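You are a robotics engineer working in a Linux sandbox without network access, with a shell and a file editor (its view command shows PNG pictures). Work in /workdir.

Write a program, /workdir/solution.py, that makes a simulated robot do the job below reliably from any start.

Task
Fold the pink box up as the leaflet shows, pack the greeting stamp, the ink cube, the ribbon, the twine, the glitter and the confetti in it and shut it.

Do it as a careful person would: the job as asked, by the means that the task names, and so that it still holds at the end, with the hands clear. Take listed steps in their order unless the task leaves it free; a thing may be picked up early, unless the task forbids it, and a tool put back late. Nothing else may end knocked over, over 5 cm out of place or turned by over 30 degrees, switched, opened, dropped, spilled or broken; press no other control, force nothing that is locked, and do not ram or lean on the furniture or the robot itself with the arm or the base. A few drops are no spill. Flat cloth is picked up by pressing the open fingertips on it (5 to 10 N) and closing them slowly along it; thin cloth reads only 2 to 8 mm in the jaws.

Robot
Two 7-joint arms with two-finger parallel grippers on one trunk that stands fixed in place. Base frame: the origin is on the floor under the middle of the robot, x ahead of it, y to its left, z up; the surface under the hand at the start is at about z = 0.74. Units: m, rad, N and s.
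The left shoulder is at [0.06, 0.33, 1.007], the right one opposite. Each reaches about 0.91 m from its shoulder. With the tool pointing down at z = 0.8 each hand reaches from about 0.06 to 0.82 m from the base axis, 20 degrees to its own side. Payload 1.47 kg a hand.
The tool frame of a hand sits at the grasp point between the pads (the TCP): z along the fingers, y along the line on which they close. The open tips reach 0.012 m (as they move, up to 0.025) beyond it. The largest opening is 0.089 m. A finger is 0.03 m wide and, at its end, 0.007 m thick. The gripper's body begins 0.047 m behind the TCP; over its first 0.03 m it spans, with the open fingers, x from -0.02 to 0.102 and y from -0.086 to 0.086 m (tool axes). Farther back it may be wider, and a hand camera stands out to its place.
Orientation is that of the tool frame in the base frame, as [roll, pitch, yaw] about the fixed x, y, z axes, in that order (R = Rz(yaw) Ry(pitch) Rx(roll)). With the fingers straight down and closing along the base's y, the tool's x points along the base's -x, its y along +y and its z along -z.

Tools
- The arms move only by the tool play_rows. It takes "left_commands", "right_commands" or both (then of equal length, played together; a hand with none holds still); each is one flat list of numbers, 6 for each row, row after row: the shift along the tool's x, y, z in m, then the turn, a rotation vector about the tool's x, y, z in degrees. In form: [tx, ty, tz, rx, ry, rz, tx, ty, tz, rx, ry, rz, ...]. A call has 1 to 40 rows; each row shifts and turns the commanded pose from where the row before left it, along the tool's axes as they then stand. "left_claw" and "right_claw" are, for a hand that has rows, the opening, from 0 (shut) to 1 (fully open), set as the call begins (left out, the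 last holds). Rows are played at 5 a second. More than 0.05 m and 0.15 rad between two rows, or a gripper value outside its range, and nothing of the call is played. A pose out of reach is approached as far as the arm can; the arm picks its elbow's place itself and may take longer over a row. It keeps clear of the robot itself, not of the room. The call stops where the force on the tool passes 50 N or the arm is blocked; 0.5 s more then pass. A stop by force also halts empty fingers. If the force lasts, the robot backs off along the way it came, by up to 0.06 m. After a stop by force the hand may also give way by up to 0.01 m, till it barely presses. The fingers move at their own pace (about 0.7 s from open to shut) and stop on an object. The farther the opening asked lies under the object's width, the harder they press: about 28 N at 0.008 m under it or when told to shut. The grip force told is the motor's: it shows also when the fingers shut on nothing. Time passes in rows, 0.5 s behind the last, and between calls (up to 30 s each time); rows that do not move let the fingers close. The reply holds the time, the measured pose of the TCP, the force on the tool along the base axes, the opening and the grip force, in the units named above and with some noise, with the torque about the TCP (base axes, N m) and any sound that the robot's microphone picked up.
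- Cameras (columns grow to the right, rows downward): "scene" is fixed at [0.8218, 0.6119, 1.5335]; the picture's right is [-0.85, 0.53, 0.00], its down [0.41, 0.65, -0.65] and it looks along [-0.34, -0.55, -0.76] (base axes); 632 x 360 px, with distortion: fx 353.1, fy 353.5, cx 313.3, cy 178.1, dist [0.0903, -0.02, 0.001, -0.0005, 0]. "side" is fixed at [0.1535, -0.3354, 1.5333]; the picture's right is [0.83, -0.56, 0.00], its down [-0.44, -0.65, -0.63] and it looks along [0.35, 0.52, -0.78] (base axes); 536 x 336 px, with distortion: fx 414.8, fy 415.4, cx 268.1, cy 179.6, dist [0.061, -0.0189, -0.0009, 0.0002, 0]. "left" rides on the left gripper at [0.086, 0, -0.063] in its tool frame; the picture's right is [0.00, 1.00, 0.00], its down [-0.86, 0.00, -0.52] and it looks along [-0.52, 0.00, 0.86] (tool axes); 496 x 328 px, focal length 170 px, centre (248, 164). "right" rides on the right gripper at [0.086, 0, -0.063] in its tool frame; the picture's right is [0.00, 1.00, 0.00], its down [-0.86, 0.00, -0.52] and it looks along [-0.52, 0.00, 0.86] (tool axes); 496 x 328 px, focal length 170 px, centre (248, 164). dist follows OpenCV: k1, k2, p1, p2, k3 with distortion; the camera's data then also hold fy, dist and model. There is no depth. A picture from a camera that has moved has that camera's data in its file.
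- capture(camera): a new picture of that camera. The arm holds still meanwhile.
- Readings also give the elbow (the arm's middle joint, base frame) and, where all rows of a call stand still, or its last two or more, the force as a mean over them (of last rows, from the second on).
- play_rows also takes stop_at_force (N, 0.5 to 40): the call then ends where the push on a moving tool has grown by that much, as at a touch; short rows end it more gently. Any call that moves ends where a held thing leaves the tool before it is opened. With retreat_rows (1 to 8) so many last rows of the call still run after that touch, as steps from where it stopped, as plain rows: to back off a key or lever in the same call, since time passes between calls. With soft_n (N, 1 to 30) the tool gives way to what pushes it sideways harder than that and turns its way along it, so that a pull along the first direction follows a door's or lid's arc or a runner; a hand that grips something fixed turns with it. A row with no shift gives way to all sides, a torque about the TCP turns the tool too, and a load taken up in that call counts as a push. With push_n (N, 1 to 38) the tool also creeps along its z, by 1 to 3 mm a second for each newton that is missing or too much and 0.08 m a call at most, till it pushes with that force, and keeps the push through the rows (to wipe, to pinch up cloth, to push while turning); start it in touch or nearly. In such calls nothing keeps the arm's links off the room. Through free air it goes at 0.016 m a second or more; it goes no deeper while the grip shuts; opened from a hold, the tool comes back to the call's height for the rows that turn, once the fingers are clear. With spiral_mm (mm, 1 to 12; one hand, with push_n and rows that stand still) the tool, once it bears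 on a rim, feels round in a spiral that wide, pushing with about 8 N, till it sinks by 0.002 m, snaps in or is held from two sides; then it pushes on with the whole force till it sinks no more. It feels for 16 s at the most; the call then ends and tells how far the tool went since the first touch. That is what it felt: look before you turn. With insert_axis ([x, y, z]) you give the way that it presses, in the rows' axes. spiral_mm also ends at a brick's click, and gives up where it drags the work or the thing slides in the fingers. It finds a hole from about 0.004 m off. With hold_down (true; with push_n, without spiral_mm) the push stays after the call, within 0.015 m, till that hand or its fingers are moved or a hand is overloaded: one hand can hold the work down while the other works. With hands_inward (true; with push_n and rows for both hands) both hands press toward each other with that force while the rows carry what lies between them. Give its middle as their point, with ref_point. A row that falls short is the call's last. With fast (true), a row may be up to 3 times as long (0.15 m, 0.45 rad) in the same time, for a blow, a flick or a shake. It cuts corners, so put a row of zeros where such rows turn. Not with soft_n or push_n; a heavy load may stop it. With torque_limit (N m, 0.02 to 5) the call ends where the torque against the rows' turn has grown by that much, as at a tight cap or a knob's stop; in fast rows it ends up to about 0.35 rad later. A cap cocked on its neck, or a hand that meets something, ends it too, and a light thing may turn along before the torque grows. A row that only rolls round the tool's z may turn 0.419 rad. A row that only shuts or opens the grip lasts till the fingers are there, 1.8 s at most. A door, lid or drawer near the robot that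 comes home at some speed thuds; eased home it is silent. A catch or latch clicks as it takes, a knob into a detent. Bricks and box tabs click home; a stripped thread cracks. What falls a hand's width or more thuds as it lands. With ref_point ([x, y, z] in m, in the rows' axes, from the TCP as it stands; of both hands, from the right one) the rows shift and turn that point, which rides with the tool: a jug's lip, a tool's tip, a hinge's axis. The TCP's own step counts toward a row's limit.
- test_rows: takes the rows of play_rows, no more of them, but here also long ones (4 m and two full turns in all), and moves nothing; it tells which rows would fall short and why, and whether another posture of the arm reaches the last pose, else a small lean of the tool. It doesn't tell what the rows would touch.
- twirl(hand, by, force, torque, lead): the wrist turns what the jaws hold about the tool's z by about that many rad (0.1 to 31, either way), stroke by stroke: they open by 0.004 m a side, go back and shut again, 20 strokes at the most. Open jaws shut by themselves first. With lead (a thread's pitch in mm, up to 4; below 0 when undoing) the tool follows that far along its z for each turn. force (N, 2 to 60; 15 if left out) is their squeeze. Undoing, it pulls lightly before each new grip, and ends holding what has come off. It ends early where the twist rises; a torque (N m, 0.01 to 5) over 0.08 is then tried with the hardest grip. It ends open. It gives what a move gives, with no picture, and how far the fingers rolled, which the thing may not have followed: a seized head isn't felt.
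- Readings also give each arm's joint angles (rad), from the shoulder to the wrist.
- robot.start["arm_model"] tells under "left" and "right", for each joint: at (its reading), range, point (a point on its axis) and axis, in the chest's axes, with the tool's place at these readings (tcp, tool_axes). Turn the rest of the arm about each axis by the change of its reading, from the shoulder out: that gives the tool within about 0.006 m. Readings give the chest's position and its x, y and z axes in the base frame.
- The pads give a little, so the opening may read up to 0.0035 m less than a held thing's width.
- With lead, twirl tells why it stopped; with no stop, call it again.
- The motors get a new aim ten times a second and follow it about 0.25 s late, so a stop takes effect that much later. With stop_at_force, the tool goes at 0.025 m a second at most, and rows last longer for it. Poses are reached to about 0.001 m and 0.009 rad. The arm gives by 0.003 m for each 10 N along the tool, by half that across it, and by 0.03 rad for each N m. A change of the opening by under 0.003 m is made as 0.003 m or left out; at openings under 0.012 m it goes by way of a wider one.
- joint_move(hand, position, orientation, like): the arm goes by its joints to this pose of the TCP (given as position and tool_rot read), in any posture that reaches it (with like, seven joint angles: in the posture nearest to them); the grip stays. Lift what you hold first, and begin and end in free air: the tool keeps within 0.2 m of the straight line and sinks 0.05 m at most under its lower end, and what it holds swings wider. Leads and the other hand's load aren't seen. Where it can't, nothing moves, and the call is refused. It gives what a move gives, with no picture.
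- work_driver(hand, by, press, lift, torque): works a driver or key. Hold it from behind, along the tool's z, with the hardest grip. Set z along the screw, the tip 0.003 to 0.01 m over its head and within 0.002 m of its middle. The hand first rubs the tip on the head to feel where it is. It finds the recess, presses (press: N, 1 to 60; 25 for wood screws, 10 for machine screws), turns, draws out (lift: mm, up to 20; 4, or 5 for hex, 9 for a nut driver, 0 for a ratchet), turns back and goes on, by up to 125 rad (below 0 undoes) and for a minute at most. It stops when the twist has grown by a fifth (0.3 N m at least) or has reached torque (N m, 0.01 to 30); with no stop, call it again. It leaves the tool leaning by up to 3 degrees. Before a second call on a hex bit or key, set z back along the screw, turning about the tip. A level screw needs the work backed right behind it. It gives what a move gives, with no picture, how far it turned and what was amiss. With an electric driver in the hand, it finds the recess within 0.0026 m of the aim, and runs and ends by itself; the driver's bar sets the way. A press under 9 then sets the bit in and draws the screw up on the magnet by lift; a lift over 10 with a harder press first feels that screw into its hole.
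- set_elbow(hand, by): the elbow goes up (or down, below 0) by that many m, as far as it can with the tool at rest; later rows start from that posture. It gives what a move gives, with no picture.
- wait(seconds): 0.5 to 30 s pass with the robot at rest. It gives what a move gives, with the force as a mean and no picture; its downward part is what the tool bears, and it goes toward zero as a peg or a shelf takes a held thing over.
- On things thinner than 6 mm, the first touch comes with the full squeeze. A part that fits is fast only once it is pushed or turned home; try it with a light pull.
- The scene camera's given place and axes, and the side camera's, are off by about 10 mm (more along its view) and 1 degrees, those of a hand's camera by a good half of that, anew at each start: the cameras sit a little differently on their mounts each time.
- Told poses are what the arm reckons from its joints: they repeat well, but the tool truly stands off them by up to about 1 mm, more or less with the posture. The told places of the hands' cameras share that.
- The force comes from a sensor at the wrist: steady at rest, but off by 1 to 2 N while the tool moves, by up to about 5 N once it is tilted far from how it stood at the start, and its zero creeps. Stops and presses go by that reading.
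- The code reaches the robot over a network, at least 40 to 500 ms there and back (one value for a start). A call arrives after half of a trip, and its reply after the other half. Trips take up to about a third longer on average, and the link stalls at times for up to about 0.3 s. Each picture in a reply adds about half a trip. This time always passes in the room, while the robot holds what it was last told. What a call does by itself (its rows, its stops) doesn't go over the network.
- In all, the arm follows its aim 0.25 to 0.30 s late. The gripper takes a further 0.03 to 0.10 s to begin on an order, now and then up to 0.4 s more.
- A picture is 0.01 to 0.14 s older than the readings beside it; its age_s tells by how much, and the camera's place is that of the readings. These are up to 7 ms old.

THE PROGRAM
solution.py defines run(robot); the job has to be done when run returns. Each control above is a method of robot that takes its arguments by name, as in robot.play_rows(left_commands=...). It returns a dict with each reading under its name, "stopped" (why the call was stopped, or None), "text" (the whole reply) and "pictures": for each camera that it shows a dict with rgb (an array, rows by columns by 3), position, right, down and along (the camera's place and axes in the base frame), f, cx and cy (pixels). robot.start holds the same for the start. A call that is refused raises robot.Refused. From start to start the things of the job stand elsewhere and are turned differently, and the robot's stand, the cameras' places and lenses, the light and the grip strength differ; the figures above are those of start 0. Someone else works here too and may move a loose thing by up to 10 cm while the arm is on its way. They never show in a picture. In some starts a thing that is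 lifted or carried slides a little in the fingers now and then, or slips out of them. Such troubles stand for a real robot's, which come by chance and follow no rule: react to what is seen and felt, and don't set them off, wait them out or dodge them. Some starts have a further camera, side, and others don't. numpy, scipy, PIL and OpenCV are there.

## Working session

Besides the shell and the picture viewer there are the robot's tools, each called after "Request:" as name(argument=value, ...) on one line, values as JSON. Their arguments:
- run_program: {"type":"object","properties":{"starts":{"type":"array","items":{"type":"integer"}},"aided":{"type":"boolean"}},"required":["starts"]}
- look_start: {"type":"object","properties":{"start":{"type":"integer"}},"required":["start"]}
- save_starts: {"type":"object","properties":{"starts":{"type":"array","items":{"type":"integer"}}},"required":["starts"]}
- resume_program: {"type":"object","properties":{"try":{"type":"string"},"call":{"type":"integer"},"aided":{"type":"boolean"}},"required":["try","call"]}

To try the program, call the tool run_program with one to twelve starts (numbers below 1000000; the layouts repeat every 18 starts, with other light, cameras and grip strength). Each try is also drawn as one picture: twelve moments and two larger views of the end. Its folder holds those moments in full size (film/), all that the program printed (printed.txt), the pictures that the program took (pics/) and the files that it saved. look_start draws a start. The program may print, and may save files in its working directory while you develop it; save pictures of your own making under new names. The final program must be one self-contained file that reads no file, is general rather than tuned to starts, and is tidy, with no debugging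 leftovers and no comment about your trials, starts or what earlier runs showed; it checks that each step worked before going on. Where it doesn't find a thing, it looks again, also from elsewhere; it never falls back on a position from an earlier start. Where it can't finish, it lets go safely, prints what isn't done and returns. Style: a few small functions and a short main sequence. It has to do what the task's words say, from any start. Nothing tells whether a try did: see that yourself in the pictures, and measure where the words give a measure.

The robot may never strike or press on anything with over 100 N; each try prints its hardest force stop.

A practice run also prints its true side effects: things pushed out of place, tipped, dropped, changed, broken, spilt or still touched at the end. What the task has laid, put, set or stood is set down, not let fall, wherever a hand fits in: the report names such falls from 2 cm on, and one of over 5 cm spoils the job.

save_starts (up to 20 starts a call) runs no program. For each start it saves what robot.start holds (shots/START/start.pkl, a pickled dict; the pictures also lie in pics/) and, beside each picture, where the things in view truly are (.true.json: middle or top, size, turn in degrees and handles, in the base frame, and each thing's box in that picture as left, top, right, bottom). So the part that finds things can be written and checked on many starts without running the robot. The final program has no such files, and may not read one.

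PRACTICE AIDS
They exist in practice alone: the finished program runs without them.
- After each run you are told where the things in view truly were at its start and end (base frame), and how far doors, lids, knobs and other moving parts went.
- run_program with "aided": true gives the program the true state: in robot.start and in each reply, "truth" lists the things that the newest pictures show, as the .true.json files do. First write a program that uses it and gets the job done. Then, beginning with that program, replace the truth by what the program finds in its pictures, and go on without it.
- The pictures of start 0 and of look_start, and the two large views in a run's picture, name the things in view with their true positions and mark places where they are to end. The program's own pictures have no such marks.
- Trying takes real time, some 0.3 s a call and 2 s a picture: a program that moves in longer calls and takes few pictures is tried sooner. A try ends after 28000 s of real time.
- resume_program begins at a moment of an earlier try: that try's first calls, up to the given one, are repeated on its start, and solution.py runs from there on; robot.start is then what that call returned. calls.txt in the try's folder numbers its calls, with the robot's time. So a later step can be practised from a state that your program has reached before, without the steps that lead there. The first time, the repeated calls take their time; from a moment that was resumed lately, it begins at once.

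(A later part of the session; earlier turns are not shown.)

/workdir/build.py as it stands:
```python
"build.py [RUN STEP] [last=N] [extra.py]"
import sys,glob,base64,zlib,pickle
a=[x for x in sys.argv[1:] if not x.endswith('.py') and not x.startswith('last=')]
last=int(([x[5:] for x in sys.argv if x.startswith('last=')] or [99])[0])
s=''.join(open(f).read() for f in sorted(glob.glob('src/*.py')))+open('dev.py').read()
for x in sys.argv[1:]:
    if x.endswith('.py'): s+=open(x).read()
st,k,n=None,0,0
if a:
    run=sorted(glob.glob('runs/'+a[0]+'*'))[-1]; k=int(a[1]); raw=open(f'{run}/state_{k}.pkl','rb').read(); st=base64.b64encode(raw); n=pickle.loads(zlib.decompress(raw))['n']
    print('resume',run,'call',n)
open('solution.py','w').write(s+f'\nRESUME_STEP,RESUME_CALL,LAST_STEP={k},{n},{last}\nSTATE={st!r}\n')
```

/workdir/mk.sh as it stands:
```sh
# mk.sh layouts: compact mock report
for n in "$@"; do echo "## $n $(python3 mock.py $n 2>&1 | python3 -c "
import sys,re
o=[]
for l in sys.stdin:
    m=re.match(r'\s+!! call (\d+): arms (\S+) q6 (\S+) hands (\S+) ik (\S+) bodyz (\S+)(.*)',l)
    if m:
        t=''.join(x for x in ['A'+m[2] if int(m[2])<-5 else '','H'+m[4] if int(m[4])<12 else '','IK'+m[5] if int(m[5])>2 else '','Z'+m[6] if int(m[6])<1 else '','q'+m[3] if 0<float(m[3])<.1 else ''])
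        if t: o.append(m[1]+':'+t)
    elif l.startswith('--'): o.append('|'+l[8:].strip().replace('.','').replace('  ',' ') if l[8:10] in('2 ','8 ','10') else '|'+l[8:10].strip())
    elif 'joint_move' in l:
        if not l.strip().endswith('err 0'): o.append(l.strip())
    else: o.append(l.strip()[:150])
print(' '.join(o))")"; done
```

```bash
cd /workdir; python3 build.py x_truth.py; time bash mk.sh 0; cat x_truth.py | head -5; ls runs/*/state_1.pkl
```

```text
## 0 |2 [460 185 -86] |5 89:A-52 90:A-52 91:A-61 92:A-61 93:A-40 94:A-22 96:A-18 97:A-15 |6 |8 [395 185 -86] |10 [405 180 -86] |11 DONE sim time 604 calls 291 wall 464

def _survey(rig):
    import glob,sys
    for hand, pose in survey_poses(rig, 0).items(): rig.jump(hand, pose)
    n=int(sys.argv[1])%18
runs/038_start22/state_1.pkl
runs/042_start18/state_1.pkl
runs/042_start19/state_1.pkl
runs/042_start21/state_1.pkl
runs/042_start30/state_1.pkl
runs/042_start33/state_1.pkl
runs/042_start34/state_1.pkl
runs/043_start18/state_1.pkl
runs/043_start19/state_1.pkl
runs/043_start21/state_1.pkl
runs/043_start30/state_1.pkl
runs/043_start33/state_1.pkl
runs/043_start34/state_1.pkl
runs/044_start18/state_1.pkl
runs/044_start20/state_1.pkl
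runs/044_start21/state_1.pkl
runs/044_start23/state_1.pkl
runs/044_start24/state_1.pkl
runs/044_start27/state_1.pkl
runs/044_start31/state_1.pkl
runs/044_start35/state_1.pkl
real	0m6.589s
user	0m6.570s
sys	0m0.216s
```

```bash
cd /workdir; python3 mock.py 0 2>&1 | sed -n 1,60p | cut -c1-200; for s in 043_start19 043_start33 044_start21 044_start35 044_start20; do echo $s; sed -n '/== 4/,/== 6/p' runs/$s/log.txt | grep -E ' q|FAIL|reach' | cut -c1-170; done
```

```text
   joint_move left [-0.3 -0.5  0.3  2.   0.1  1.6 -2.8] err 0
   joint_move right [-0.3 -0.2  0.9  1.8  0.2  1.5 -2.6] err 0
-- step 2 [460. 185. -86.]
   !! call 57: arms 52 q6 0.82 hands 14 ik 0 bodyz 71 
   joint_move left [-0.5  0.4  0.6  1.8 -0.1  1.6  0.2] err 0
   !! call 86: arms 78 q6 1.45 hands 95 ik 0 bodyz 2 
   !! call 87: arms 77 q6 1.46 hands 96 ik 0 bodyz 2 
-- step 5 [460. 185. -86.]
   joint_move right [ 2.4  0.5 -1.2  2.1  0.3  0.8  2.5] err 0
   !! call 89: arms -52 q6 0.70 hands 199 ik 0 bodyz 143 
   !! call 90: arms -52 q6 0.52 hands 182 ik 0 bodyz 51 
   !! call 91: arms -61 q6 0.53 hands 96 ik 0 bodyz 51 
   !! call 92: arms -61 q6 0.74 hands 48 ik 0 bodyz 95 
   !! call 93: arms -40 q6 0.74 hands 40 ik 0 bodyz 91 
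   !! call 94: arms -22 q6 0.96 hands 35 ik 0 bodyz 70 
   !! call 96: arms -18 q6 1.02 hands 33 ik 0 bodyz 64 
   !! call 97: arms -15 q6 1.13 hands 27 ik 0 bodyz 49 
   !! call 98: arms 0 q6 1.28 hands 25 ik 0 bodyz 41 
   !! call 99: arms 4 q6 1.31 hands 25 ik 0 bodyz 35 
   !! call 100: arms 4 q6 1.31 hands 25 ik 0 bodyz 35 
-- step 6 [460. 185. -86.]
   !! call 101: arms 4 q6 1.47 hands 25 ik 0 bodyz 7 
   !! call 102: arms 3 q6 1.50 hands 25 ik 0 bodyz 17 
   !! call 103: arms 3 q6 1.53 hands 23 ik 0 bodyz 29 
   !! call 104: arms 3 q6 1.60 hands 18 ik 0 bodyz 72 
   joint_move left [-0.5 -0.4  0.3  2.5  0.3  1.2  1.3] err 0
   !! call 107: arms 24 q6 0.76 hands 33 ik 0 bodyz 143 
   !! call 108: arms 7 q6 0.40 hands 17 ik 0 bodyz 56 
   !! call 109: arms 24 q6 0.38 hands 16 ik 0 bodyz 50 
   !! call 118: arms 10 q6 0.53 hands 17 ik 0 bodyz 91 
   !! call 119: arms 9 q6 0.62 hands 17 ik 0 bodyz 113 
   !! call 120: arms 9 q6 0.56 hands 17 ik 0 bodyz 99 
   !! call 121: arms 9 q6 0.63 hands 17 ik 0 bodyz 114 
   joint_move left [-0.4 -0.4  0.2  2.6  0.6  1.1 -2. ] err 0
-- step 8 [395 185 -86]
-- step 10 [405 180 -86]
   !! call 275: arms 21 q6 1.26 hands 40 ik 0 bodyz 69 
   !! call 276: arms 20 q6 1.24 hands 40 ik 0 bodyz 56 
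   !! call 277: arms 20 q6 1.24 hands 40 ik 0 bodyz 51 
-- step 11 [405 180 -86]
DONE
sim time 604 calls 291 wall 464
043_start19
101 L -106,-3,147 q-0.4,0.3,0.5,1.9,-0.0,1.6,0.2
102 L -105,-3,116 w36 R 105,-3,117 w36 q0.5,0.9,0.3,1.0,0.1,1.7,0.7
114 R 15,-188,100 w0 q1.7,0.3,-0.4,2.1,-0.2,0.7,2.9
125 R 15,-32,9 e1,5,6 F0,3,4 q1.0,0.8,-0.1,1.4,0.3,1.0,2.2 iw=57 [-1,1|-1]
043_start33
113 L -106,-3,146 q-0.5,0.3,0.6,1.8,-0.1,1.6,0.2
114 L -105,-3,117 w36 R 104,-2,117 w36 q0.5,1.0,0.3,0.8,0.1,1.8,0.7
126 R 15,-188,100 w0 q1.6,0.3,-0.4,2.1,-0.2,0.7,2.9 [1,0|0]
137 R 15,-34,7 e1,4,4 F0,3,3 q1.0,0.8,-0.1,1.4,0.3,1.1,2.2 iw=58
044_start21
127 L -106,-3,146 q-0.5,0.3,0.6,1.9,-0.1,1.5,0.2
128 L -105,-4,116 w36 R 104,-4,115 w36 q0.7,0.7,0.0,1.3,0.2,1.4,0.6
135 L -102,-3,12 F-3,-2,1 R 101,-2,16 F1,-1,5 q1.2,1.0,-0.8,1.3,0.8,1.4,0.3 fw=19 lfe=82 rfe=83 [-1,0|0]
140 R 15,-187,100 w0 q2.3,0.5,-1.1,2.1,0.4,0.7,2.4
144 R 15,-20,49 e-1,2,4 F0,-2,4 q1.6,0.8,-0.8,1.6,0.6,0.9,2.1 iw=12 rfe=96 rs=88 wt=80 [-1,1|0]
044_start35
113 L -105,-3,146 q-0.4,0.3,0.5,1.8,-0.0,1.6,0.3
114 L -106,-3,116 w36 R 106,-3,114 w36 q0.5,0.7,0.3,1.3,-0.0,1.4,0.7
121 L -103,-3,12 F2,-2,1 R 100,-2,17 e-1,1,3 F-2,2,3 q1.2,1.0,-0.8,1.3,0.8,1.4,0.2 fw=16 lfe=80 rfe=79 [-1,0|0 t1]
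126 R 16,-188,100 w0 q2.3,0.5,-1.2,2.1,0.4,0.7,2.4
130 R 13,-20,49 e-2,2,3 F0,-2,4 q1.5,0.8,-0.7,1.6,0.6,0.8,2.0 fw=91 iw=12 rfe=96 rs=88 wt=82 [1,3|0]
044_start20
101 L -105,-3,146 q-0.4,0.4,0.5,1.7,-0.1,1.6,0.3
102 L -105,-4,116 w36 R 105,-2,114 w36 q0.5,0.9,0.3,0.9,-0.1,1.6,0.6
109 L -102,-3,12 F-2,-1,3 q-2.4,-0.8,2.2,1.8,0.6,1.5,-0.3 R 102,-3,16 F3,-1,5 q1.1,1.1,-0.7,1.0,0.7,1.5,0.3 fw=18 lfe=81 rfe=82 [0,0|-1 t1]
114 R 34,-142,104 e21,48,4 a23 w0 q0.2,0.5,0.9,2.0,-0.6,0.8,2.4 right hand out of reach, approached as far as the arm can: row 11 (row 11: the arm would meet the other ar
FAILED Failed('the right hand did not get where it should') 
```

```bash
cd /workdir; bash mk.sh 1 2 3 5 6 9 12 13 15 16 17 | sed -E 's/ [0-9]+:A-[0-9]+( |$)/ /g; s/ [0-9]+:A-[0-9]+( |$)/ /g' | cut -c1-420
```

```text
## 1 |2 [445 185 -86] |5 92:A-58 97:A-15 |6 |8 [395 185 -86] |10 [405 180 -86] |11 DONE sim time 600 calls 291 wall 464
## 2 |2 [470 205 -88] |5 92:A-80 97:A-25 |6 |8 [395 185 -86] |10 [440 180 -90] |11 DONE sim time 596 calls 291 wall 481
## 3 |2 [450 200 -84] |5 100:A-58 105:A-15 |6 |8 [395 190 -84] |10 [405 180 -86] |11 DONE sim time 624 calls 299 wall 624
## 5 |2 [425 225 -78] |5 100:A-40 105:A-10 |6 |8 [380 215 -76] |10 [395 195 -82] |11 DONE sim time 624 calls 299 wall 562
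## 6 |2 [470 185 -86] |5 92:A-62 97:A-14 |6 |8 [395 185 -86] |10 [435 180 -90] |11 DONE sim time 599 calls 291 wall 460
## 9 |2 [410 185 -88] 83:A-9IK19 84:IK19 85:IK33 |5 92:A-54 97:A-20 |6 |8 [375 185 -86] |10 [405 180 -86] |11 DONE sim time 605 calls 291 wall 463
## 12 |2 [470 185 -88] 91:A-14IK45 92:IK45 93:IK55 |5 100:A-70 105:A-18 |6 |8 [395 185 -86] |10 [440 180 -90] |11 DONE sim time 622 calls 299 wall 504
## 13 |2 [460 185 -86] 99:A-12IK44 100:IK44 101:IK53 |5 108:A-61 113:A-15 |6 |8 [395 185 -86] |10 [405 180 -86] |11 DONE sim time 644 calls 307 wall 486
## 15 |2 [455 185 -86] |5 100:A-60 105:A-15 |6 |8 [395 185 -86] |10 [405 180 -86] |11 DONE sim time 619 calls 299 wall 464
## 16 |2 [405 185 -86] 107:A-8IK19 108:IK19 109:IK34 |5 116:A-46 121:A-15 |6 |8 [370 185 -86] 162:IK25 172:IK22 173:IK55 175:IK55 180:IK70 |10 [405 180 -86] 227:IK72 228:IK72 229:IK72 230:IK72 231:IK72 232:IK72 241:IK89 242:IK88 243:IK89 244:IK89 245:IK89 246:IK89 255:IK124 256:IK124 257:IK125 258:IK125 259:IK125 260:IK124 269:IK17 270:IK17 271:IK16 272:IK16 273:IK16 274:IK18 297:IK133 298:IK133 299:IK134 300:IK134 3
## 17 |2 [460 185 -86] |5 100:A-61 105:A-15 |6 |8 [395 185 -86] |10 [405 180 -86] |11 DONE sim time 623 calls 299 wall 501
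```

```bash
cd /workdir; python3 build.py; python3 -c "import ast;ast.parse(open('solution.py').read())"
```

```text
(no output)
```

Request:
run_program(starts=[18,20,23,24,27,25,26,28,29,32], aided=true)

```text
start 18: the program ran to its end; ended at 247 s after 125 calls; force stops 0; side effects: none; picture: runs/045_start18/film.png
truly, at the start (base frame, m): pink box middle [0.427, 0.223, 0.741], turned -42.0 degrees; greeting stamp middle [0.494, -0.064, 0.757], turned -89.0 degrees; pink box inside top [0.428, 0.224, 0.743], turned -42.0 degrees; ink cube middle [0.491, -0.154, 0.757], turned -103.0 degrees; ribbon middle [0.671, -0.08, 0.757], turned -104.0 degrees; twine middle [0.663, -0.171, 0.757], turned -86.0 degrees; glitter middle [0.582, -0.069, 0.757], turned -88.0 degrees; confetti middle [0.574, -0.16, 0.757], turned -102.0 degrees; pink box front wall middle [0.367, 0.155, 0.741], turned to -0.0 degrees (shut 90.0, open 0.0); pink box right side middle [0.52, 0.14, 0.741], turned to 0.0 degrees (shut 90.0, open 0.0); pink box right front ear middle [0.459, 0.071, 0.741], turned to -0.0 degrees (shut 90.0, open 0.0); pink box wall top middle [0.349, 0.135, 0.741], turned to -0.0 degrees (shut 90.0, open 0.0); project board middle [0.58, -0.117, 0.744], turned -95.0 degrees; pink box inner wall middle [0.331, 0.116, 0.741], turned to -0.0 degrees (shut 90.0, open 0.0); pink box back wall middle [0.486, 0.291, 0.741], turned to -0.0 degrees (shut 90.0, open 0.0); pink box right back ear middle [0.58, 0.207, 0.741], turned to 0.0 degrees (shut 90.0, open 0.0)
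truly, at the end (base frame, m): pink box middle [0.437, 0.214, 0.741], turned -63.0 degrees; greeting stamp middle [0.494, -0.064, 0.757], turned -89.0 degrees; pink box inside top [0.438, 0.215, 0.743], turned -63.0 degrees; ink cube middle [0.491, -0.154, 0.757], turned -103.0 degrees; ribbon middle [0.671, -0.08, 0.757], turned -104.0 degrees; twine middle [0.663, -0.171, 0.757], turned -86.0 degrees; glitter middle [0.582, -0.069, 0.757], turned -88.0 degrees; confetti middle [0.574, -0.16, 0.757], turned -102.0 degrees; pink box lid middle [0.593, 0.293, 0.742], turned to 0.0 degrees (shut 90.0, open 0.0); pink box back wall middle [0.517, 0.255, 0.741], turned to 0.0 degrees (shut 90.0, open 0.0); pink box left lid wing middle [0.544, 0.397, 0.742], turned to 0.1 degrees (shut 90.0, open 0.0); pink box left back ear middle [0.46, 0.366, 0.742], turned to 0.1 degrees (shut 90.0, open 0.0); pink box right side middle [0.493, 0.103, 0.742], turned to 0.1 degrees (shut 90.0, open 0.0); pink box lid flap middle [0.665, 0.329, 0.742], turned to -0.0 degrees (shut 90.0, open 0.0); pink box right front ear middle [0.41, 0.061, 0.742], turned to 0.0 degrees (shut 90.0, open 0.0); project board middle [0.58, -0.117, 0.744], turned -95.0 degrees
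truly, parts that move: pink box front wall turns from 90 (shut) to 0 (open) degrees: -0 at the start, -0 to -0 on the way, -0 at the end; pink box right side turns from 90 (shut) to 0 (open) degrees: 0 at the start, 0 to 0.5 on the way, 0.1 at the end; pink box right front ear turns from 90 (shut) to 0 (open) degrees: -0 at the start, -0 to -0 on the way, 0 at the end; pink box wall top turns from 90 (shut) to 0 (open) degrees: -0 at the start, -0 to -0 on the way, -0 at the end; pink box inner wall turns from 90 (shut) to 0 (open) degrees: -0 at the start, -0 to -0 on the way, -0 at the end; pink box back wall turns from 90 (shut) to 0 (open) degrees: -0 at the start, -0.4 to -0 on the way, 0 at the end; pink box right back ear turns from 90 (shut) to 0 (open) degrees: 0 at the start, 0 to 0 on the way, 0 at the end; pink box left side turns from 90 (shut) to 0 (open) degrees: 0 at the start, -0.1 to 0.3 on the way, 0 at the end
FAILED 1 move it into place the flat box could not be moved into place call 122

start 20: the program ran to its end; ended at 201 s after 114 calls; force stops 0; side effects: none; picture: runs/045_start20/film.png
truly, at the start (base frame, m): pink box middle [0.522, 0.199, 0.741], turned -72.0 degrees; greeting stamp middle [0.741, -0.166, 0.757], turned 83.0 degrees; pink box inside top [0.523, 0.199, 0.743], turned -72.0 degrees; ink cube middle [0.756, -0.077, 0.757], turned 69.0 degrees; ribbon middle [0.567, -0.125, 0.757], turned 68.0 degrees; twine middle [0.589, -0.036, 0.757], turned 86.0 degrees; glitter middle [0.654, -0.149, 0.757], turned 84.0 degrees; confetti middle [0.675, -0.059, 0.757], turned 70.0 degrees; pink box front wall middle [0.436, 0.171, 0.741], turned to -0.0 degrees (shut 90.0, open 0.0); pink box wall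 top middle [0.41, 0.163, 0.741], turned to -0.0 degrees (shut 90.0, open 0.0); pink box inner wall middle [0.385, 0.154, 0.741], turned to -0.0 degrees (shut 90.0, open 0.0); pink box right front ear middle [0.473, 0.051, 0.741], turned to -0.0 degrees (shut 90.0, open 0.0); pink box right side middle [0.561, 0.08, 0.741], turned to 0.0 degrees (shut 90.0, open 0.0); pink box left front ear middle [0.395, 0.289, 0.741], turned to -0.0 degrees (shut 90.0, open 0.0); pink box left side middle [0.483, 0.318, 0.741], turned to 0.0 degrees (shut 90.0, open 0.0); pink box back wall middle [0.608, 0.227, 0.741], turned to -0.0 degrees (shut 90.0, open 0.0)
truly, at the end (base frame, m): pink box middle [0.469, 0.206, 0.742], turned -88.0 degrees; greeting stamp middle [0.741, -0.166, 0.757], turned 83.0 degrees; pink box inside top [0.471, 0.206, 0.743], turned -88.0 degrees; ink cube middle [0.756, -0.077, 0.757], turned 69.0 degrees; ribbon middle [0.567, -0.125, 0.757], turned 68.0 degrees; twine middle [0.589, -0.036, 0.757], turned 86.0 degrees; glitter middle [0.654, -0.149, 0.757], turned 84.0 degrees; confetti middle [0.675, -0.059, 0.757], turned 70.0 degrees; pink box right side middle [0.474, 0.081, 0.742], turned to 0.5 degrees (shut 90.0, open 0.0); pink box left side middle [0.466, 0.311, 0.765], turned to 80.1 degrees (shut 90.0, open 0.0); pink box left back ear middle [0.529, 0.287, 0.769], turned to 91.3 degrees (shut 90.0, open 0.0); pink box front wall middle [0.379, 0.203, 0.742], turned to 0.1 degrees (shut 90.0, open 0.0); pink box back wall middle [0.56, 0.209, 0.741], turned to -0.0 degrees (shut 90.0, open 0.0); pink box left front ear middle [0.384, 0.287, 0.768], turned to 48.5 degrees (shut 90.0, open 0.0); pink box right back ear middle [0.563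, 0.084, 0.742], turned to 0.1 degrees (shut 90.0, open 0.0); pink box right front ear middle [0.381, 0.078, 0.742], turned to 0.2 degrees (shut 90.0, open 0.0)
truly, parts that move: pink box front wall turns from 90 (shut) to 0 (open) degrees: -0 at the start, -0 to 0.1 on the way, 0.1 at the end; pink box wall top turns from 90 (shut) to 0 (open) degrees: -0 at the start, -0 to -0 on the way, -0 at the end; pink box inner wall turns from 90 (shut) to 0 (open) degrees: -0 at the start, -0 to -0 on the way, -0 at the end; pink box right front ear turns from 90 (shut) to 0 (open) degrees: -0 at the start, -0 to 0.2 on the way, 0.2 at the end; pink box right side turns from 90 (shut) to 0 (open) degrees: 0 at the start, -0.1 to 0.5 on the way, 0.5 at the end; pink box left front ear turns from 90 (shut) to 0 (open) degrees: -0 at the start, -9.4 to 97.5 on the way, 48.5 at the end; pink box left side turns from 90 (shut) to 0 (open) degrees: 0 at the start, 0 to 139 on the way, 80.1 at the end; pink box back wall turns from 90 (shut) to 0 (open) degrees: -0 at the start, -0.5 to 0.1 on the way, -0 at the end
FAILED 2 fold the left side the left front ear stands at 2 degrees call 111

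start 23: the program ran to its end; ended at 286 s after 125 calls; force stops 0; side effects: none; picture: runs/045_start23/film.png
truly, at the start (base frame, m): pink box middle [0.544, 0.278, 0.741], turned -25.0 degrees; greeting stamp middle [0.493, -0.037, 0.757], turned -56.0 degrees; pink box inside top [0.545, 0.28, 0.743], turned -25.0 degrees; ink cube middle [0.539, -0.114, 0.757], turned -70.0 degrees; ribbon middle [0.65, 0.046, 0.757], turned -71.0 degrees; twine middle [0.693, -0.035, 0.757], turned -53.0 degrees; glitter middle [0.569, 0.007, 0.757], turned -55.0 degrees; confetti middle [0.612, -0.075, 0.757], turned -69.0 degrees; project board middle [0.593, -0.035, 0.744], turned -62.0 degrees; pink box left front ear middle [0.392, 0.248, 0.741], turned to -0.0 degrees (shut 90.0, open 0.0); pink box wall top middle [0.494, 0.172, 0.741], turned to -0.0 degrees (shut 90.0, open 0.0); pink box front wall middle [0.505, 0.197, 0.741], turned to -0.0 degrees (shut 90.0, open 0.0); pink box left side middle [0.431, 0.332, 0.741], turned to 0.0 degrees (shut 90.0, open 0.0); pink box inner wall middle [0.483, 0.149, 0.741], turned to -0.0 degrees (shut 90.0, open 0.0); pink box left back ear middle [0.47, 0.413, 0.741], turned to 0.0 degrees (shut 90.0, open 0.0); pink box back wall middle [0.583, 0.36, 0.741], turned to -0.0 degrees (shut 90.0, open 0.0)
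truly, at the end (base frame, m): pink box middle [0.433, 0.231, 0.742], turned -73.0 degrees; greeting stamp middle [0.493, -0.037, 0.757], turned -56.0 degrees; pink box inside top [0.435, 0.231, 0.743], turned -73.0 degrees; ink cube middle [0.539, -0.114, 0.757], turned -70.0 degrees; ribbon middle [0.65, 0.046, 0.757], turned -71.0 degrees; twine middle [0.693, -0.035, 0.757], turned -53.0 degrees; glitter middle [0.569, 0.007, 0.757], turned -55.0 degrees; confetti middle [0.612, -0.075, 0.757], turned -69.0 degrees; pink box lid middle [0.601, 0.281, 0.742], turned to 0.1 degrees (shut 90.0, open 0.0); pink box back wall middle [0.52, 0.257, 0.742], turned to -0.0 degrees (shut 90.0, open 0.0); pink box left lid wing middle [0.571, 0.392, 0.742], turned to 0.1 degrees (shut 90.0, open 0.0); project board middle [0.593, -0.035, 0.744], turned -62.0 degrees; pink box left back ear middle [0.483, 0.376, 0.742], turned to 0.1 degrees (shut 90.0, open 0.0); pink box right side middle [0.469, 0.111, 0.742], turned to 0.5 degrees (shut 90.0, open 0.0); pink box lid flap middle [0.679, 0.304, 0.742], turned to 0.1 degrees (shut 90.0, open 0.0); pink box right back ear middle [0.555, 0.137, 0.742], turned to 0.2 degrees (shut 90.0, open 0.0)
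truly, parts that move: pink box left front ear turns from 90 (shut) to 0 (open) degrees: -0 at the start, -0 to 1 on the way, 1 at the end; pink box wall top turns from 90 (shut) to 0 (open) degrees: -0 at the start, -0 to 0.2 on the way, 0.2 at the end; pink box front wall turns from 90 (shut) to 0 (open) degrees: -0 at the start, -0 to 0.8 on the way, 0.5 at the end; pink box left side turns from 90 (shut) to 0 (open) degrees: 0 at the start, -0.1 to 0.5 on the way, -0.1 at the end; pink box inner wall turns from 90 (shut) to 0 (open) degrees: -0 at the start, -0 to 0.1 on the way, 0.1 at the end; pink box left back ear turns from 90 (shut) to 0 (open) degrees: 0 at the start, 0 to 0.2 on the way, 0.1 at the end; pink box back wall turns from 90 (shut) to 0 (open) degrees: -0 at the start, -0.4 to -0 on the way, -0 at the end; pink box right front ear turns from 90 (shut) to 0 (open) degrees: -0 at the start, -0 to 0.1 on the way, 0.1 at the end
FAILED 1 move it into place the flat box could not be moved into place call 122

start 24: the program ran to its end; ended at 244 s after 125 calls; force stops 0; side effects: none; picture: runs/045_start24/film.png
truly, at the start (base frame, m): pink box middle [0.6, 0.201, 0.741], turned -50.0 degrees; greeting stamp middle [0.483, -0.137, 0.757], turned -57.0 degrees; pink box inside top [0.601, 0.202, 0.743], turned -50.0 degrees; ink cube middle [0.528, -0.215, 0.757], turned -71.0 degrees; ribbon middle [0.642, -0.057, 0.757], turned -72.0 degrees; twine middle [0.683, -0.139, 0.757], turned -54.0 degrees; glitter middle [0.56, -0.095, 0.757], turned -56.0 degrees; confetti middle [0.602, -0.177, 0.757], turned -70.0 degrees; project board middle [0.584, -0.137, 0.744], turned -63.0 degrees; pink box left front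 ear middle [0.449, 0.238, 0.741], turned to -0.0 degrees (shut 90.0, open 0.0); pink box inner wall middle [0.489, 0.109, 0.741], turned to -0.0 degrees (shut 90.0, open 0.0); pink box wall top middle [0.51, 0.126, 0.741], turned to -0.0 degrees (shut 90.0, open 0.0); pink box front wall middle [0.53, 0.143, 0.741], turned to -0.0 degrees (shut 90.0, open 0.0); pink box left side middle [0.52, 0.297, 0.741], turned to 0.0 degrees (shut 90.0, open 0.0); pink box left back ear middle [0.59, 0.354, 0.741], turned to 0.0 degrees (shut 90.0, open 0.0); pink box right front ear middle [0.608, 0.045, 0.741], turned to -0.0 degrees (shut 90.0, open 0.0)
truly, at the end (base frame, m): pink box middle [0.495, 0.19, 0.742], turned -81.0 degrees; greeting stamp middle [0.483, -0.137, 0.757], turned -57.0 degrees; pink box inside top [0.497, 0.191, 0.743], turned -81.0 degrees; ink cube middle [0.528, -0.215, 0.757], turned -71.0 degrees; ribbon middle [0.642, -0.057, 0.757], turned -72.0 degrees; twine middle [0.683, -0.139, 0.757], turned -54.0 degrees; glitter middle [0.56, -0.095, 0.757], turned -56.0 degrees; confetti middle [0.602, -0.177, 0.757], turned -70.0 degrees; pink box left back ear middle [0.564, 0.328, 0.742], turned to 0.5 degrees (shut 90.0, open 0.0); pink box right side middle [0.514, 0.067, 0.742], turned to -0.1 degrees (shut 90.0, open 0.0); pink box left side middle [0.475, 0.314, 0.742], turned to -0.1 degrees (shut 90.0, open 0.0); pink box left lid wing middle [0.653, 0.331, 0.742], turned to 0.1 degrees (shut 90.0, open 0.0); pink box right front ear middle [0.423, 0.053, 0.742], turned to -0.0 degrees (shut 90.0, open 0.0); pink box right back ear middle [0.603, 0.081, 0.742], turned to 0.6 degrees (shut 90.0, open 0.0); pink box back wall middle [0.584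, 0.205, 0.742], turned to -0.0 degrees (shut 90.0, open 0.0); project board middle [0.584, -0.137, 0.744], turned -63.0 degrees
truly, parts that move: pink box left front ear turns from 90 (shut) to 0 (open) degrees: -0 at the start, -0 to 0.1 on the way, 0.1 at the end; pink box inner wall turns from 90 (shut) to 0 (open) degrees: -0 at the start, -0 to -0 on the way, 0 at the end; pink box wall top turns from 90 (shut) to 0 (open) degrees: -0 at the start, -0 to -0 on the way, -0 at the end; pink box front wall turns from 90 (shut) to 0 (open) degrees: -0 at the start, -0 to -0 on the way, 0 at the end; pink box left side turns from 90 (shut) to 0 (open) degrees: 0 at the start, -0.1 to 0.6 on the way, -0.1 at the end; pink box left back ear turns from 90 (shut) to 0 (open) degrees: 0 at the start, 0 to 0.5 on the way, 0.5 at the end; pink box right front ear turns from 90 (shut) to 0 (open) degrees: -0 at the start, -0 to -0 on the way, -0 at the end; pink box back wall turns from 90 (shut) to 0 (open) degrees: -0 at the start, -0.1 to -0 on the way, -0 at the end
FAILED 1 move it into place the flat box could not be moved into place call 122

start 27: the program ran to its end; ended at 716 s after 363 calls; force stops 0; side effects: none; picture: runs/045_start27/film.png
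truly, at the start (base frame, m): pink box middle [0.427, 0.138, 0.741], turned -10.0 degrees; greeting stamp middle [0.599, -0.182, 0.757], turned 109.0 degrees; pink box inside top [0.427, 0.14, 0.743], turned -10.0 degrees; ink cube middle [0.574, -0.095, 0.757], turned 95.0 degrees; ribbon middle [0.426, -0.223, 0.757], turned 94.0 degrees; twine middle [0.405, -0.133, 0.757], turned 113.0 degrees; glitter middle [0.514, -0.205, 0.757], turned 110.0 degrees; confetti middle [0.493, -0.115, 0.757], turned 97.0 degrees; pink box right side middle [0.55, 0.116, 0.741], turned to 0.0 degrees (shut 90.0, open 0.0); pink box right front ear middle [0.534, 0.025, 0.741], turned to -0.0 degrees (shut 90.0, open 0.0); pink box front wall middle [0.411, 0.049, 0.741], turned to -0.0 degrees (shut 90.0, open 0.0); pink box wall top middle [0.406, 0.022, 0.741], turned to -0.0 degrees (shut 90.0, open 0.0); pink box right back ear middle [0.565, 0.205, 0.741], turned to 0.0 degrees (shut 90.0, open 0.0); pink box inner wall middle [0.402, -0.004, 0.741], turned to -0.0 degrees (shut 90.0, open 0.0); pink box back wall middle [0.442, 0.227, 0.741], turned to -0.0 degrees (shut 90.0, open 0.0); pink box left side middle [0.303, 0.16, 0.741], turned to 0.0 degrees (shut 90.0, open 0.0)
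truly, at the end (base frame, m): pink box middle [0.402, 0.179, 0.741], turned -86.0 degrees; greeting stamp middle [0.381, 0.175, 0.752], turned -176.0 degrees; ink cube middle [0.428, 0.186, 0.752], turned -177.0 degrees; ribbon middle [0.376, 0.238, 0.752], turned 173.0 degrees; twine middle [0.433, 0.122, 0.752], turned 176.0 degrees; glitter middle [0.386, 0.115, 0.752], turned -170.0 degrees; confetti middle [0.425, 0.243, 0.752], turned 160.0 degrees; pink box wall top middle [0.338, 0.175, 0.789], turned to 82.7 degrees (shut 90.0, open 0.0); pink box lid flap middle [0.347, 0.176, 0.776], turned to 89.1 degrees (shut 90.0, open 0.0); pink box front wall middle [0.335, 0.175, 0.765], turned to 89.4 degrees (shut 90.0, open 0.0); pink box inner wall middle [0.342, 0.175, 0.766], turned to 96.4 degrees (shut 90.0, open 0.0); pink box lid middle [0.409, 0.18, 0.792], turned to 89.9 degrees (shut 90.0, open 0.0); pink box back wall middle [0.47, 0.184, 0.765], turned to 87.0 degrees (shut 90.0, open 0.0); pink box left front ear middle [0.334, 0.247, 0.765], turned to 89.6 degrees (shut 90.0, open 0.0); pink box left back ear middle [0.46, 0.258, 0.765], turned to 89.3 degrees (shut 90.0, open 0.0); pink box right lid wing middle [0.412, 0.082, 0.774], turned to 87.4 degrees (shut 90.0, open 0.0)
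truly, parts that move: pink box right side turns from 90 (shut) to 0 (open) degrees: 0 at the start, 0 to 137.7 on the way, 88.8 at the end; pink box right front ear turns from 90 (shut) to 0 (open) degrees: -0 at the start, -6.7 to 98.6 on the way, 89.6 at the end; pink box front wall turns from 90 (shut) to 0 (open) degrees: -0 at the start, -0.1 to 90.6 on the way, 89.4 at the end; pink box wall top turns from 90 (shut) to 0 (open) degrees: -0 at the start, -0 to 97.6 on the way, 82.7 at the end; pink box right back ear turns from 90 (shut) to 0 (open) degrees: 0 at the start, -6.7 to 172 on the way, 89.3 at the end; pink box inner wall turns from 90 (shut) to 0 (open) degrees: -0 at the start, -0 to 108.9 on the way, 96.4 at the end; pink box back wall turns from 90 (shut) to 0 (open) degrees: -0 at the start, -0.4 to 90.5 on the way, 87 at the end; pink box left side turns from 90 (shut) to 0 (open) degrees: 0 at the start, 0 to 139.9 on the way, 89.2 at the end
DONE

start 25: the program ran to its end; ended at 655 s after 356 calls; force stops 0; side effects: none; picture: runs/045_start25/film.png
truly, at the start (base frame, m): pink box middle [0.485, 0.143, 0.741], turned -83.0 degrees; greeting stamp middle [0.683, -0.261, 0.757], turned 129.0 degrees; pink box inside top [0.487, 0.143, 0.743], turned -83.0 degrees; ink cube middle [0.629, -0.188, 0.757], turned 115.0 degrees; ribbon middle [0.533, -0.358, 0.757], turned 114.0 degrees; twine middle [0.483, -0.281, 0.757], turned 132.0 degrees; glitter middle [0.611, -0.311, 0.757], turned 130.0 degrees; confetti middle [0.56, -0.234, 0.757], turned 116.0 degrees; pink box right side middle [0.502, 0.019, 0.741], turned to 0.0 degrees (shut 90.0, open 0.0); pink box right front ear middle [0.41, 0.007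, 0.741], turned to -0.0 degrees (shut 90.0, open 0.0); pink box front wall middle [0.396, 0.131, 0.741], turned to -0.0 degrees (shut 90.0, open 0.0); pink box wall top middle [0.369, 0.128, 0.741], turned to -0.0 degrees (shut 90.0, open 0.0); pink box inner wall middle [0.343, 0.124, 0.741], turned to -0.0 degrees (shut 90.0, open 0.0); pink box right back ear middle [0.591, 0.03, 0.741], turned to 0.0 degrees (shut 90.0, open 0.0); pink box back wall middle [0.575, 0.154, 0.741], turned to -0.0 degrees (shut 90.0, open 0.0); pink box left side middle [0.469, 0.267, 0.741], turned to 0.0 degrees (shut 90.0, open 0.0)
truly, at the end (base frame, m): pink box middle [0.407, 0.18, 0.741], turned -86.0 degrees; greeting stamp middle [0.387, 0.176, 0.752], turned -176.0 degrees; pink box inside top [0.409, 0.18, 0.743], turned -86.0 degrees; ink cube middle [0.435, 0.186, 0.752], turned -176.0 degrees; ribbon middle [0.382, 0.237, 0.752], turned -152.0 degrees; twine middle [0.437, 0.124, 0.752], turned -133.0 degrees; glitter middle [0.392, 0.117, 0.752], turned -135.0 degrees; confetti middle [0.429, 0.244, 0.752], turned -165.0 degrees; pink box wall top middle [0.344, 0.176, 0.789], turned to 81.6 degrees (shut 90.0, open 0.0); pink box lid flap middle [0.352, 0.177, 0.775], turned to 89.0 degrees (shut 90.0, open 0.0); pink box front wall middle [0.341, 0.176, 0.765], turned to 89.4 degrees (shut 90.0, open 0.0); pink box inner wall middle [0.348, 0.176, 0.766], turned to 97.4 degrees (shut 90.0, open 0.0); pink box lid middle [0.415, 0.181, 0.792], turned to 90.1 degrees (shut 90.0, open 0.0); pink box back wall middle [0.475, 0.185, 0.765], turned to 87.1 degrees (shut 90.0, open 0.0); pink box right front ear middle [0.349, 0.103, 0.766], turned to 89.6 degrees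 (shut 90.0, open 0.0); pink box left front ear middle [0.339, 0.249, 0.766], turned to 89.6 degrees (shut 90.0, open 0.0)
truly, parts that move: pink box right side turns from 90 (shut) to 0 (open) degrees: 0 at the start, 0 to 138.2 on the way, 88.8 at the end; pink box right front ear turns from 90 (shut) to 0 (open) degrees: -0 at the start, -7.7 to 101.1 on the way, 89.6 at the end; pink box front wall turns from 90 (shut) to 0 (open) degrees: -0 at the start, -0 to 90.5 on the way, 89.4 at the end; pink box wall top turns from 90 (shut) to 0 (open) degrees: -0 at the start, -0 to 98.2 on the way, 81.6 at the end; pink box inner wall turns from 90 (shut) to 0 (open) degrees: -0 at the start, -0 to 109 on the way, 97.4 at the end; pink box right back ear turns from 90 (shut) to 0 (open) degrees: 0 at the start, -7.7 to 172 on the way, 89.3 at the end; pink box back wall turns from 90 (shut) to 0 (open) degrees: -0 at the start, -0.5 to 90.5 on the way, 87.1 at the end; pink box left side turns from 90 (shut) to 0 (open) degrees: 0 at the start, 0 to 139.3 on the way, 88.9 at the end
DONE

start 26: the program ran to its end; ended at 624 s after 357 calls; force stops 0; side effects: none; picture: runs/045_start26/film.png
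truly, at the start (base frame, m): pink box middle [0.4, 0.178, 0.741], turned -58.0 degrees; greeting stamp middle [0.503, -0.305, 0.757], turned 75.0 degrees; pink box inside top [0.401, 0.179, 0.743], turned -58.0 degrees; ink cube middle [0.53, -0.219, 0.757], turned 61.0 degrees; ribbon middle [0.336, -0.242, 0.757], turned 60.0 degrees; twine middle [0.369, -0.156, 0.757], turned 79.0 degrees; glitter middle [0.42, -0.277, 0.757], turned 76.0 degrees; confetti middle [0.452, -0.191, 0.757], turned 63.0 degrees; pink box right side middle [0.466, 0.072, 0.741], turned to 0.0 degrees (shut 90.0, open 0.0); pink box right front ear middle [0.387, 0.023, 0.741], turned to -0.0 degrees (shut 90.0, open 0.0); pink box right back ear middle [0.542, 0.119, 0.741], turned to 0.0 degrees (shut 90.0, open 0.0); project board middle [0.435, -0.231, 0.744], turned 69.0 degrees; pink box right lid wing middle [0.611, 0.175, 0.741], turned to 0.0 degrees (shut 90.0, open 0.0); pink box front wall middle [0.323, 0.131, 0.741], turned to -0.0 degrees (shut 90.0, open 0.0); pink box back wall middle [0.477, 0.226, 0.741], turned to -0.0 degrees (shut 90.0, open 0.0); pink box wall top middle [0.3, 0.117, 0.741], turned to -0.0 degrees (shut 90.0, open 0.0)
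truly, at the end (base frame, m): pink box middle [0.4, 0.184, 0.741], turned -87.0 degrees; pink box inside top [0.402, 0.184, 0.743], turned -87.0 degrees; ink cube middle [0.427, 0.19, 0.752], turned -177.0 degrees; ribbon middle [0.375, 0.242, 0.752], turned 139.0 degrees; twine middle [0.429, 0.129, 0.752], turned 141.0 degrees; glitter middle [0.426, 0.248, 0.752], turned 155.0 degrees; confetti middle [0.382, 0.12, 0.752], turned 140.0 degrees; pink box wall top middle [0.337, 0.181, 0.789], turned to 82.2 degrees (shut 90.0, open 0.0); pink box lid flap middle [0.345, 0.181, 0.776], turned to 89.0 degrees (shut 90.0, open 0.0); pink box front wall middle [0.333, 0.181, 0.765], turned to 89.4 degrees (shut 90.0, open 0.0); pink box inner wall middle [0.34, 0.181, 0.766], turned to 96.8 degrees (shut 90.0, open 0.0); pink box lid middle [0.407, 0.184, 0.792], turned to 90.0 degrees (shut 90.0, open 0.0); pink box left front ear middle [0.333, 0.253, 0.765], turned to 89.6 degrees (shut 90.0, open 0.0); pink box right front ear middle [0.34, 0.108, 0.766], turned to 89.6 degrees (shut 90.0, open 0.0); pink box back wall middle [0.468, 0.187, 0.765], turned to 87.0 degrees (shut 90.0, open 0.0); pink box right back ear middle [0.467, 0.112, 0.765], turned to 89.3 degrees (shut 90.0, open 0.0)
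truly, parts that move: pink box right side turns from 90 (shut) to 0 (open) degrees: 0 at the start, 0 to 138.2 on the way, 88.8 at the end; pink box right front ear turns from 90 (shut) to 0 (open) degrees: -0 at the start, -7.7 to 100.4 on the way, 89.6 at the end; pink box right back ear turns from 90 (shut) to 0 (open) degrees: 0 at the start, -7.7 to 172 on the way, 89.3 at the end; pink box right lid wing turns from 90 (shut) to 0 (open) degrees: 0 at the start, 0 to 147.7 on the way, 84 at the end; pink box front wall turns from 90 (shut) to 0 (open) degrees: -0 at the start, -0 to 90.5 on the way, 89.4 at the end; pink box back wall turns from 90 (shut) to 0 (open) degrees: -0 at the start, -0.4 to 90.5 on the way, 87 at the end; pink box wall top turns from 90 (shut) to 0 (open) degrees: -0 at the start, -0 to 98.2 on the way, 82.2 at the end; pink box left back ear turns from 90 (shut) to 0 (open) degrees: 0 at the start, -12.2 to 172 on the way, 89.3 at the end
DONE

start 28: the program ran to its end; ended at 815 s after 370 calls; force stops 0; side effects: none; picture: runs/045_start28/film.png
truly, at the start (base frame, m): pink box middle [0.386, 0.183, 0.741], turned -96.0 degrees; greeting stamp middle [0.561, -0.251, 0.757], turned 16.0 degrees; pink box inside top [0.387, 0.183, 0.743], turned -96.0 degrees; ink cube middle [0.649, -0.231, 0.757], turned 2.0 degrees; ribbon middle [0.532, -0.076, 0.757], turned 0.0 degrees; twine middle [0.623, -0.06, 0.757], turned 19.0 degrees; glitter middle [0.544, -0.165, 0.757], turned 17.0 degrees; confetti middle [0.635, -0.15, 0.757], turned 3.0 degrees; project board middle [0.591, -0.155, 0.744], turned 10.0 degrees; pink box back wall middle [0.475, 0.173, 0.741], turned to -0.0 degrees (shut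 90.0, open 0.0); pink box right back ear middle [0.461, 0.049, 0.741], turned to 0.0 degrees (shut 90.0, open 0.0); pink box right side middle [0.372, 0.059, 0.741], turned to 0.0 degrees (shut 90.0, open 0.0); pink box lid middle [0.56, 0.164, 0.741], turned to -0.0 degrees (shut 90.0, open 0.0); pink box front wall middle [0.296, 0.194, 0.741], turned to -0.0 degrees (shut 90.0, open 0.0); pink box left back ear middle [0.489, 0.298, 0.741], turned to 0.0 degrees (shut 90.0, open 0.0); pink box left side middle [0.4, 0.308, 0.741], turned to 0.0 degrees (shut 90.0, open 0.0)
truly, at the end (base frame, m): pink box middle [0.408, 0.18, 0.741], turned -86.0 degrees; greeting stamp middle [0.385, 0.177, 0.752], turned 94.0 degrees; pink box inside top [0.41, 0.181, 0.743], turned -86.0 degrees; ink cube middle [0.436, 0.186, 0.752], turned 93.0 degrees; ribbon middle [0.381, 0.238, 0.752], turned 65.0 degrees; twine middle [0.437, 0.125, 0.752], turned 83.0 degrees; glitter middle [0.431, 0.244, 0.752], turned 96.0 degrees; confetti middle [0.392, 0.117, 0.752], turned 82.0 degrees; pink box wall top middle [0.344, 0.176, 0.789], turned to 81.7 degrees (shut 90.0, open 0.0); pink box lid flap middle [0.353, 0.177, 0.777], turned to 89.4 degrees (shut 90.0, open 0.0); pink box front wall middle [0.341, 0.176, 0.765], turned to 89.4 degrees (shut 90.0, open 0.0); pink box inner wall middle [0.348, 0.177, 0.766], turned to 97.3 degrees (shut 90.0, open 0.0); pink box lid middle [0.415, 0.181, 0.792], turned to 89.5 degrees (shut 90.0, open 0.0); pink box left front ear middle [0.34, 0.249, 0.766], turned to 89.6 degrees (shut 90.0, open 0.0); pink box back wall middle [0.476, 0.185, 0.765], turned to 87.0 degrees (shut 90.0, open 0.0); pink box right front ear middle [0.349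, 0.104, 0.766], turned to 89.6 degrees (shut 90.0, open 0.0)
truly, parts that move: pink box back wall turns from 90 (shut) to 0 (open) degrees: -0 at the start, -0.4 to 90.5 on the way, 87 at the end; pink box right back ear turns from 90 (shut) to 0 (open) degrees: 0 at the start, -7.4 to 172 on the way, 89.3 at the end; pink box right side turns from 90 (shut) to 0 (open) degrees: 0 at the start, -0.1 to 138 on the way, 88.8 at the end; pink box lid turns from 90 (shut) to 0 (open) degrees: -0 at the start, -0.7 to 89.5 on the way, 89.5 at the end; pink box front wall turns from 90 (shut) to 0 (open) degrees: -0 at the start, -0 to 90.5 on the way, 89.4 at the end; pink box left back ear turns from 90 (shut) to 0 (open) degrees: 0 at the start, -9.7 to 172 on the way, 89.3 at the end; pink box left side turns from 90 (shut) to 0 (open) degrees: 0 at the start, 0 to 139.2 on the way, 88.8 at the end; pink box left front ear turns from 90 (shut) to 0 (open) degrees: -0 at the start, -9.7 to 102.3 on the way, 89.6 at the end
DONE

start 29: the program ran to its end; ended at 573 s after 290 calls; force stops 0; side effects: none; picture: runs/045_start29/film.png
truly, at the start (base frame, m): pink box middle [0.514, 0.092, 0.741], turned -75.0 degrees; greeting stamp middle [0.675, -0.171, 0.757], turned -176.0 degrees; pink box inside top [0.516, 0.093, 0.743], turned -75.0 degrees; ink cube middle [0.585, -0.173, 0.757], turned 170.0 degrees; ribbon middle [0.67, -0.349, 0.757], turned 169.0 degrees; twine middle [0.578, -0.346, 0.757], turned -172.0 degrees; glitter middle [0.675, -0.259, 0.757], turned -175.0 degrees; confetti middle [0.583, -0.256, 0.757], turned 172.0 degrees; pink box front wall middle [0.427, 0.069, 0.741], turned to -0.0 degrees (shut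 90.0, open 0.0); pink box wall top middle [0.401, 0.062, 0.741], turned to -0.0 degrees (shut 90.0, open 0.0); pink box inner wall middle [0.375, 0.055, 0.741], turned to -0.0 degrees (shut 90.0, open 0.0); pink box left front ear middle [0.392, 0.189, 0.741], turned to -0.0 degrees (shut 90.0, open 0.0); pink box left side middle [0.482, 0.213, 0.741], turned to 0.0 degrees (shut 90.0, open 0.0); pink box right front ear middle [0.457, -0.052, 0.741], turned to -0.0 degrees (shut 90.0, open 0.0); pink box back wall middle [0.601, 0.116, 0.741], turned to -0.0 degrees (shut 90.0, open 0.0); pink box right side middle [0.546, -0.029, 0.741], turned to 0.0 degrees (shut 90.0, open 0.0)
truly, at the end (base frame, m): pink box middle [0.433, 0.181, 0.741], turned -86.0 degrees; greeting stamp middle [0.456, -0.011, 0.749], turned -85.0 degrees; pink box inside top [0.434, 0.181, 0.743], turned -86.0 degrees; ink cube middle [0.585, -0.173, 0.757], turned 170.0 degrees; ribbon middle [0.67, -0.349, 0.757], turned 169.0 degrees; twine middle [0.578, -0.346, 0.757], turned -172.0 degrees; glitter middle [0.675, -0.259, 0.757], turned -175.0 degrees; confetti middle [0.583, -0.256, 0.757], turned 172.0 degrees; pink box left lid wing middle [0.573, 0.289, 0.82], turned to 87.1 degrees (shut 90.0, open 0.0); pink box right lid wing middle [0.587, 0.093, 0.82], turned to 83.6 degrees (shut 90.0, open 0.0); pink box left side middle [0.425, 0.283, 0.765], turned to 89.0 degrees (shut 90.0, open 0.0); pink box left back ear middle [0.491, 0.261, 0.765], turned to 88.4 degrees (shut 90.0, open 0.0); pink box right back ear middle [0.502, 0.11, 0.765], turned to 88.3 degrees (shut 90.0, open 0.0); pink box right side middle [0.44, 0.079, 0.765], turned to 88.8 degrees (shut 90.0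, open 0.0); pink box lid flap middle [0.635, 0.196, 0.859], turned to 62.9 degrees (shut 90.0, open 0.0); pink box left front ear middle [0.364, 0.249, 0.766], turned to 89.6 degrees (shut 90.0, open 0.0)
truly, parts that move: pink box front wall turns from 90 (shut) to 0 (open) degrees: -0 at the start, -0 to 90.5 on the way, 89.4 at the end; pink box wall top turns from 90 (shut) to 0 (open) degrees: -0 at the start, -0 to 98.4 on the way, 82.4 at the end; pink box inner wall turns from 90 (shut) to 0 (open) degrees: -0 at the start, -0 to 109.1 on the way, 96.6 at the end; pink box left front ear turns from 90 (shut) to 0 (open) degrees: -0 at the start, -13.9 to 101.3 on the way, 89.6 at the end; pink box left side turns from 90 (shut) to 0 (open) degrees: 0 at the start, -0.1 to 141.2 on the way, 89 at the end; pink box right front ear turns from 90 (shut) to 0 (open) degrees: -0 at the start, -6.8 to 98.4 on the way, 89.6 at the end; pink box back wall turns from 90 (shut) to 0 (open) degrees: -0 at the start, -0.5 to 84.3 on the way, 35.5 at the end; pink box right side turns from 90 (shut) to 0 (open) degrees: 0 at the start, 0 to 137.8 on the way, 88.8 at the end
FAILED 10 pack the supplies the greeting stamp was not found call 287

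start 32: the program ran to its end; ended at 747 s after 409 calls; force stops 0; side effects: none; picture: runs/045_start32/film.png
truly, at the start (base frame, m): pink box middle [0.537, 0.252, 0.741], turned -15.0 degrees; greeting stamp middle [0.553, -0.278, 0.757], turned 0.0 degrees; pink box inside top [0.537, 0.253, 0.743], turned -15.0 degrees; ink cube middle [0.643, -0.283, 0.757], turned -14.0 degrees; ribbon middle [0.573, -0.101, 0.757], turned -15.0 degrees; twine middle [0.664, -0.111, 0.757], turned 3.0 degrees; glitter middle [0.56, -0.19, 0.757], turned 1.0 degrees; confetti middle [0.651, -0.2, 0.757], turned -13.0 degrees; pink box left front ear middle [0.392, 0.195, 0.741], turned to -0.0 degrees (shut 90.0, open 0.0); project board middle [0.608, -0.194, 0.744], turned -6.0 degrees; pink box inner wall middle [0.499, 0.113, 0.741], turned to -0.0 degrees (shut 90.0, open 0.0); pink box wall top middle [0.506, 0.139, 0.741], turned to -0.0 degrees (shut 90.0, open 0.0); pink box left side middle [0.416, 0.285, 0.741], turned to 0.0 degrees (shut 90.0, open 0.0); pink box front wall middle [0.513, 0.165, 0.741], turned to -0.0 degrees (shut 90.0, open 0.0); pink box left back ear middle [0.44, 0.371, 0.741], turned to 0.0 degrees (shut 90.0, open 0.0); pink box right front ear middle [0.633, 0.13, 0.741], turned to -0.0 degrees (shut 90.0, open 0.0)
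truly, at the end (base frame, m): pink box middle [0.344, 0.174, 0.741], turned -86.0 degrees; greeting stamp middle [0.324, 0.164, 0.752], turned 94.0 degrees; pink box inside top [0.345, 0.174, 0.743], turned -86.0 degrees; ink cube middle [0.371, 0.18, 0.752], turned 94.0 degrees; ribbon middle [0.317, 0.23, 0.752], turned 49.0 degrees; twine middle [0.373, 0.117, 0.752], turned 83.0 degrees; glitter middle [0.329, 0.11, 0.752], turned 86.0 degrees; confetti middle [0.368, 0.237, 0.752], turned 66.0 degrees; pink box lid flap middle [0.46, 0.182, 0.908], turned to 62.7 degrees (shut 90.0, open 0.0); pink box lid middle [0.457, 0.182, 0.836], turned to 26.1 degrees (shut 90.0, open 0.0); pink box wall top middle [0.28, 0.169, 0.789], turned to 82.3 degrees (shut 90.0, open 0.0); pink box inner wall middle [0.284, 0.169, 0.766], turned to 96.8 degrees (shut 90.0, open 0.0); pink box front wall middle [0.277, 0.169, 0.765], turned to 89.4 degrees (shut 90.0, open 0.0); pink box right lid wing middle [0.451, 0.077, 0.843], turned to 64.6 degrees (shut 90.0, open 0.0); pink box left lid wing middle [0.434, 0.278, 0.844], turned to 87.0 degrees (shut 90.0, open 0.0); pink box left front ear middle [0.275, 0.241, 0.766], turned to 89.6 degrees (shut 90.0, open 0.0)
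truly, parts that move: pink box left front ear turns from 90 (shut) to 0 (open) degrees: -0 at the start, -11.6 to 100.6 on the way, 89.6 at the end; pink box inner wall turns from 90 (shut) to 0 (open) degrees: -0 at the start, -0 to 109 on the way, 96.8 at the end; pink box wall top turns from 90 (shut) to 0 (open) degrees: -0 at the start, -0 to 97.9 on the way, 82.3 at the end; pink box left side turns from 90 (shut) to 0 (open) degrees: 0 at the start, -0.1 to 140.1 on the way, 89 at the end; pink box front wall turns from 90 (shut) to 0 (open) degrees: -0 at the start, -0 to 90.6 on the way, 89.4 at the end; pink box left back ear turns from 90 (shut) to 0 (open) degrees: 0 at the start, -11.6 to 170.8 on the way, 94.1 at the end; pink box right front ear turns from 90 (shut) to 0 (open) degrees: -0 at the start, -7.8 to 103.2 on the way, 89.6 at the end; pink box back wall turns from 90 (shut) to 0 (open) degrees: -0 at the start, -0.5 to 90.9 on the way, 84.5 at the end
FAILED 11 shut the lid the box does not look as it should call 406
```

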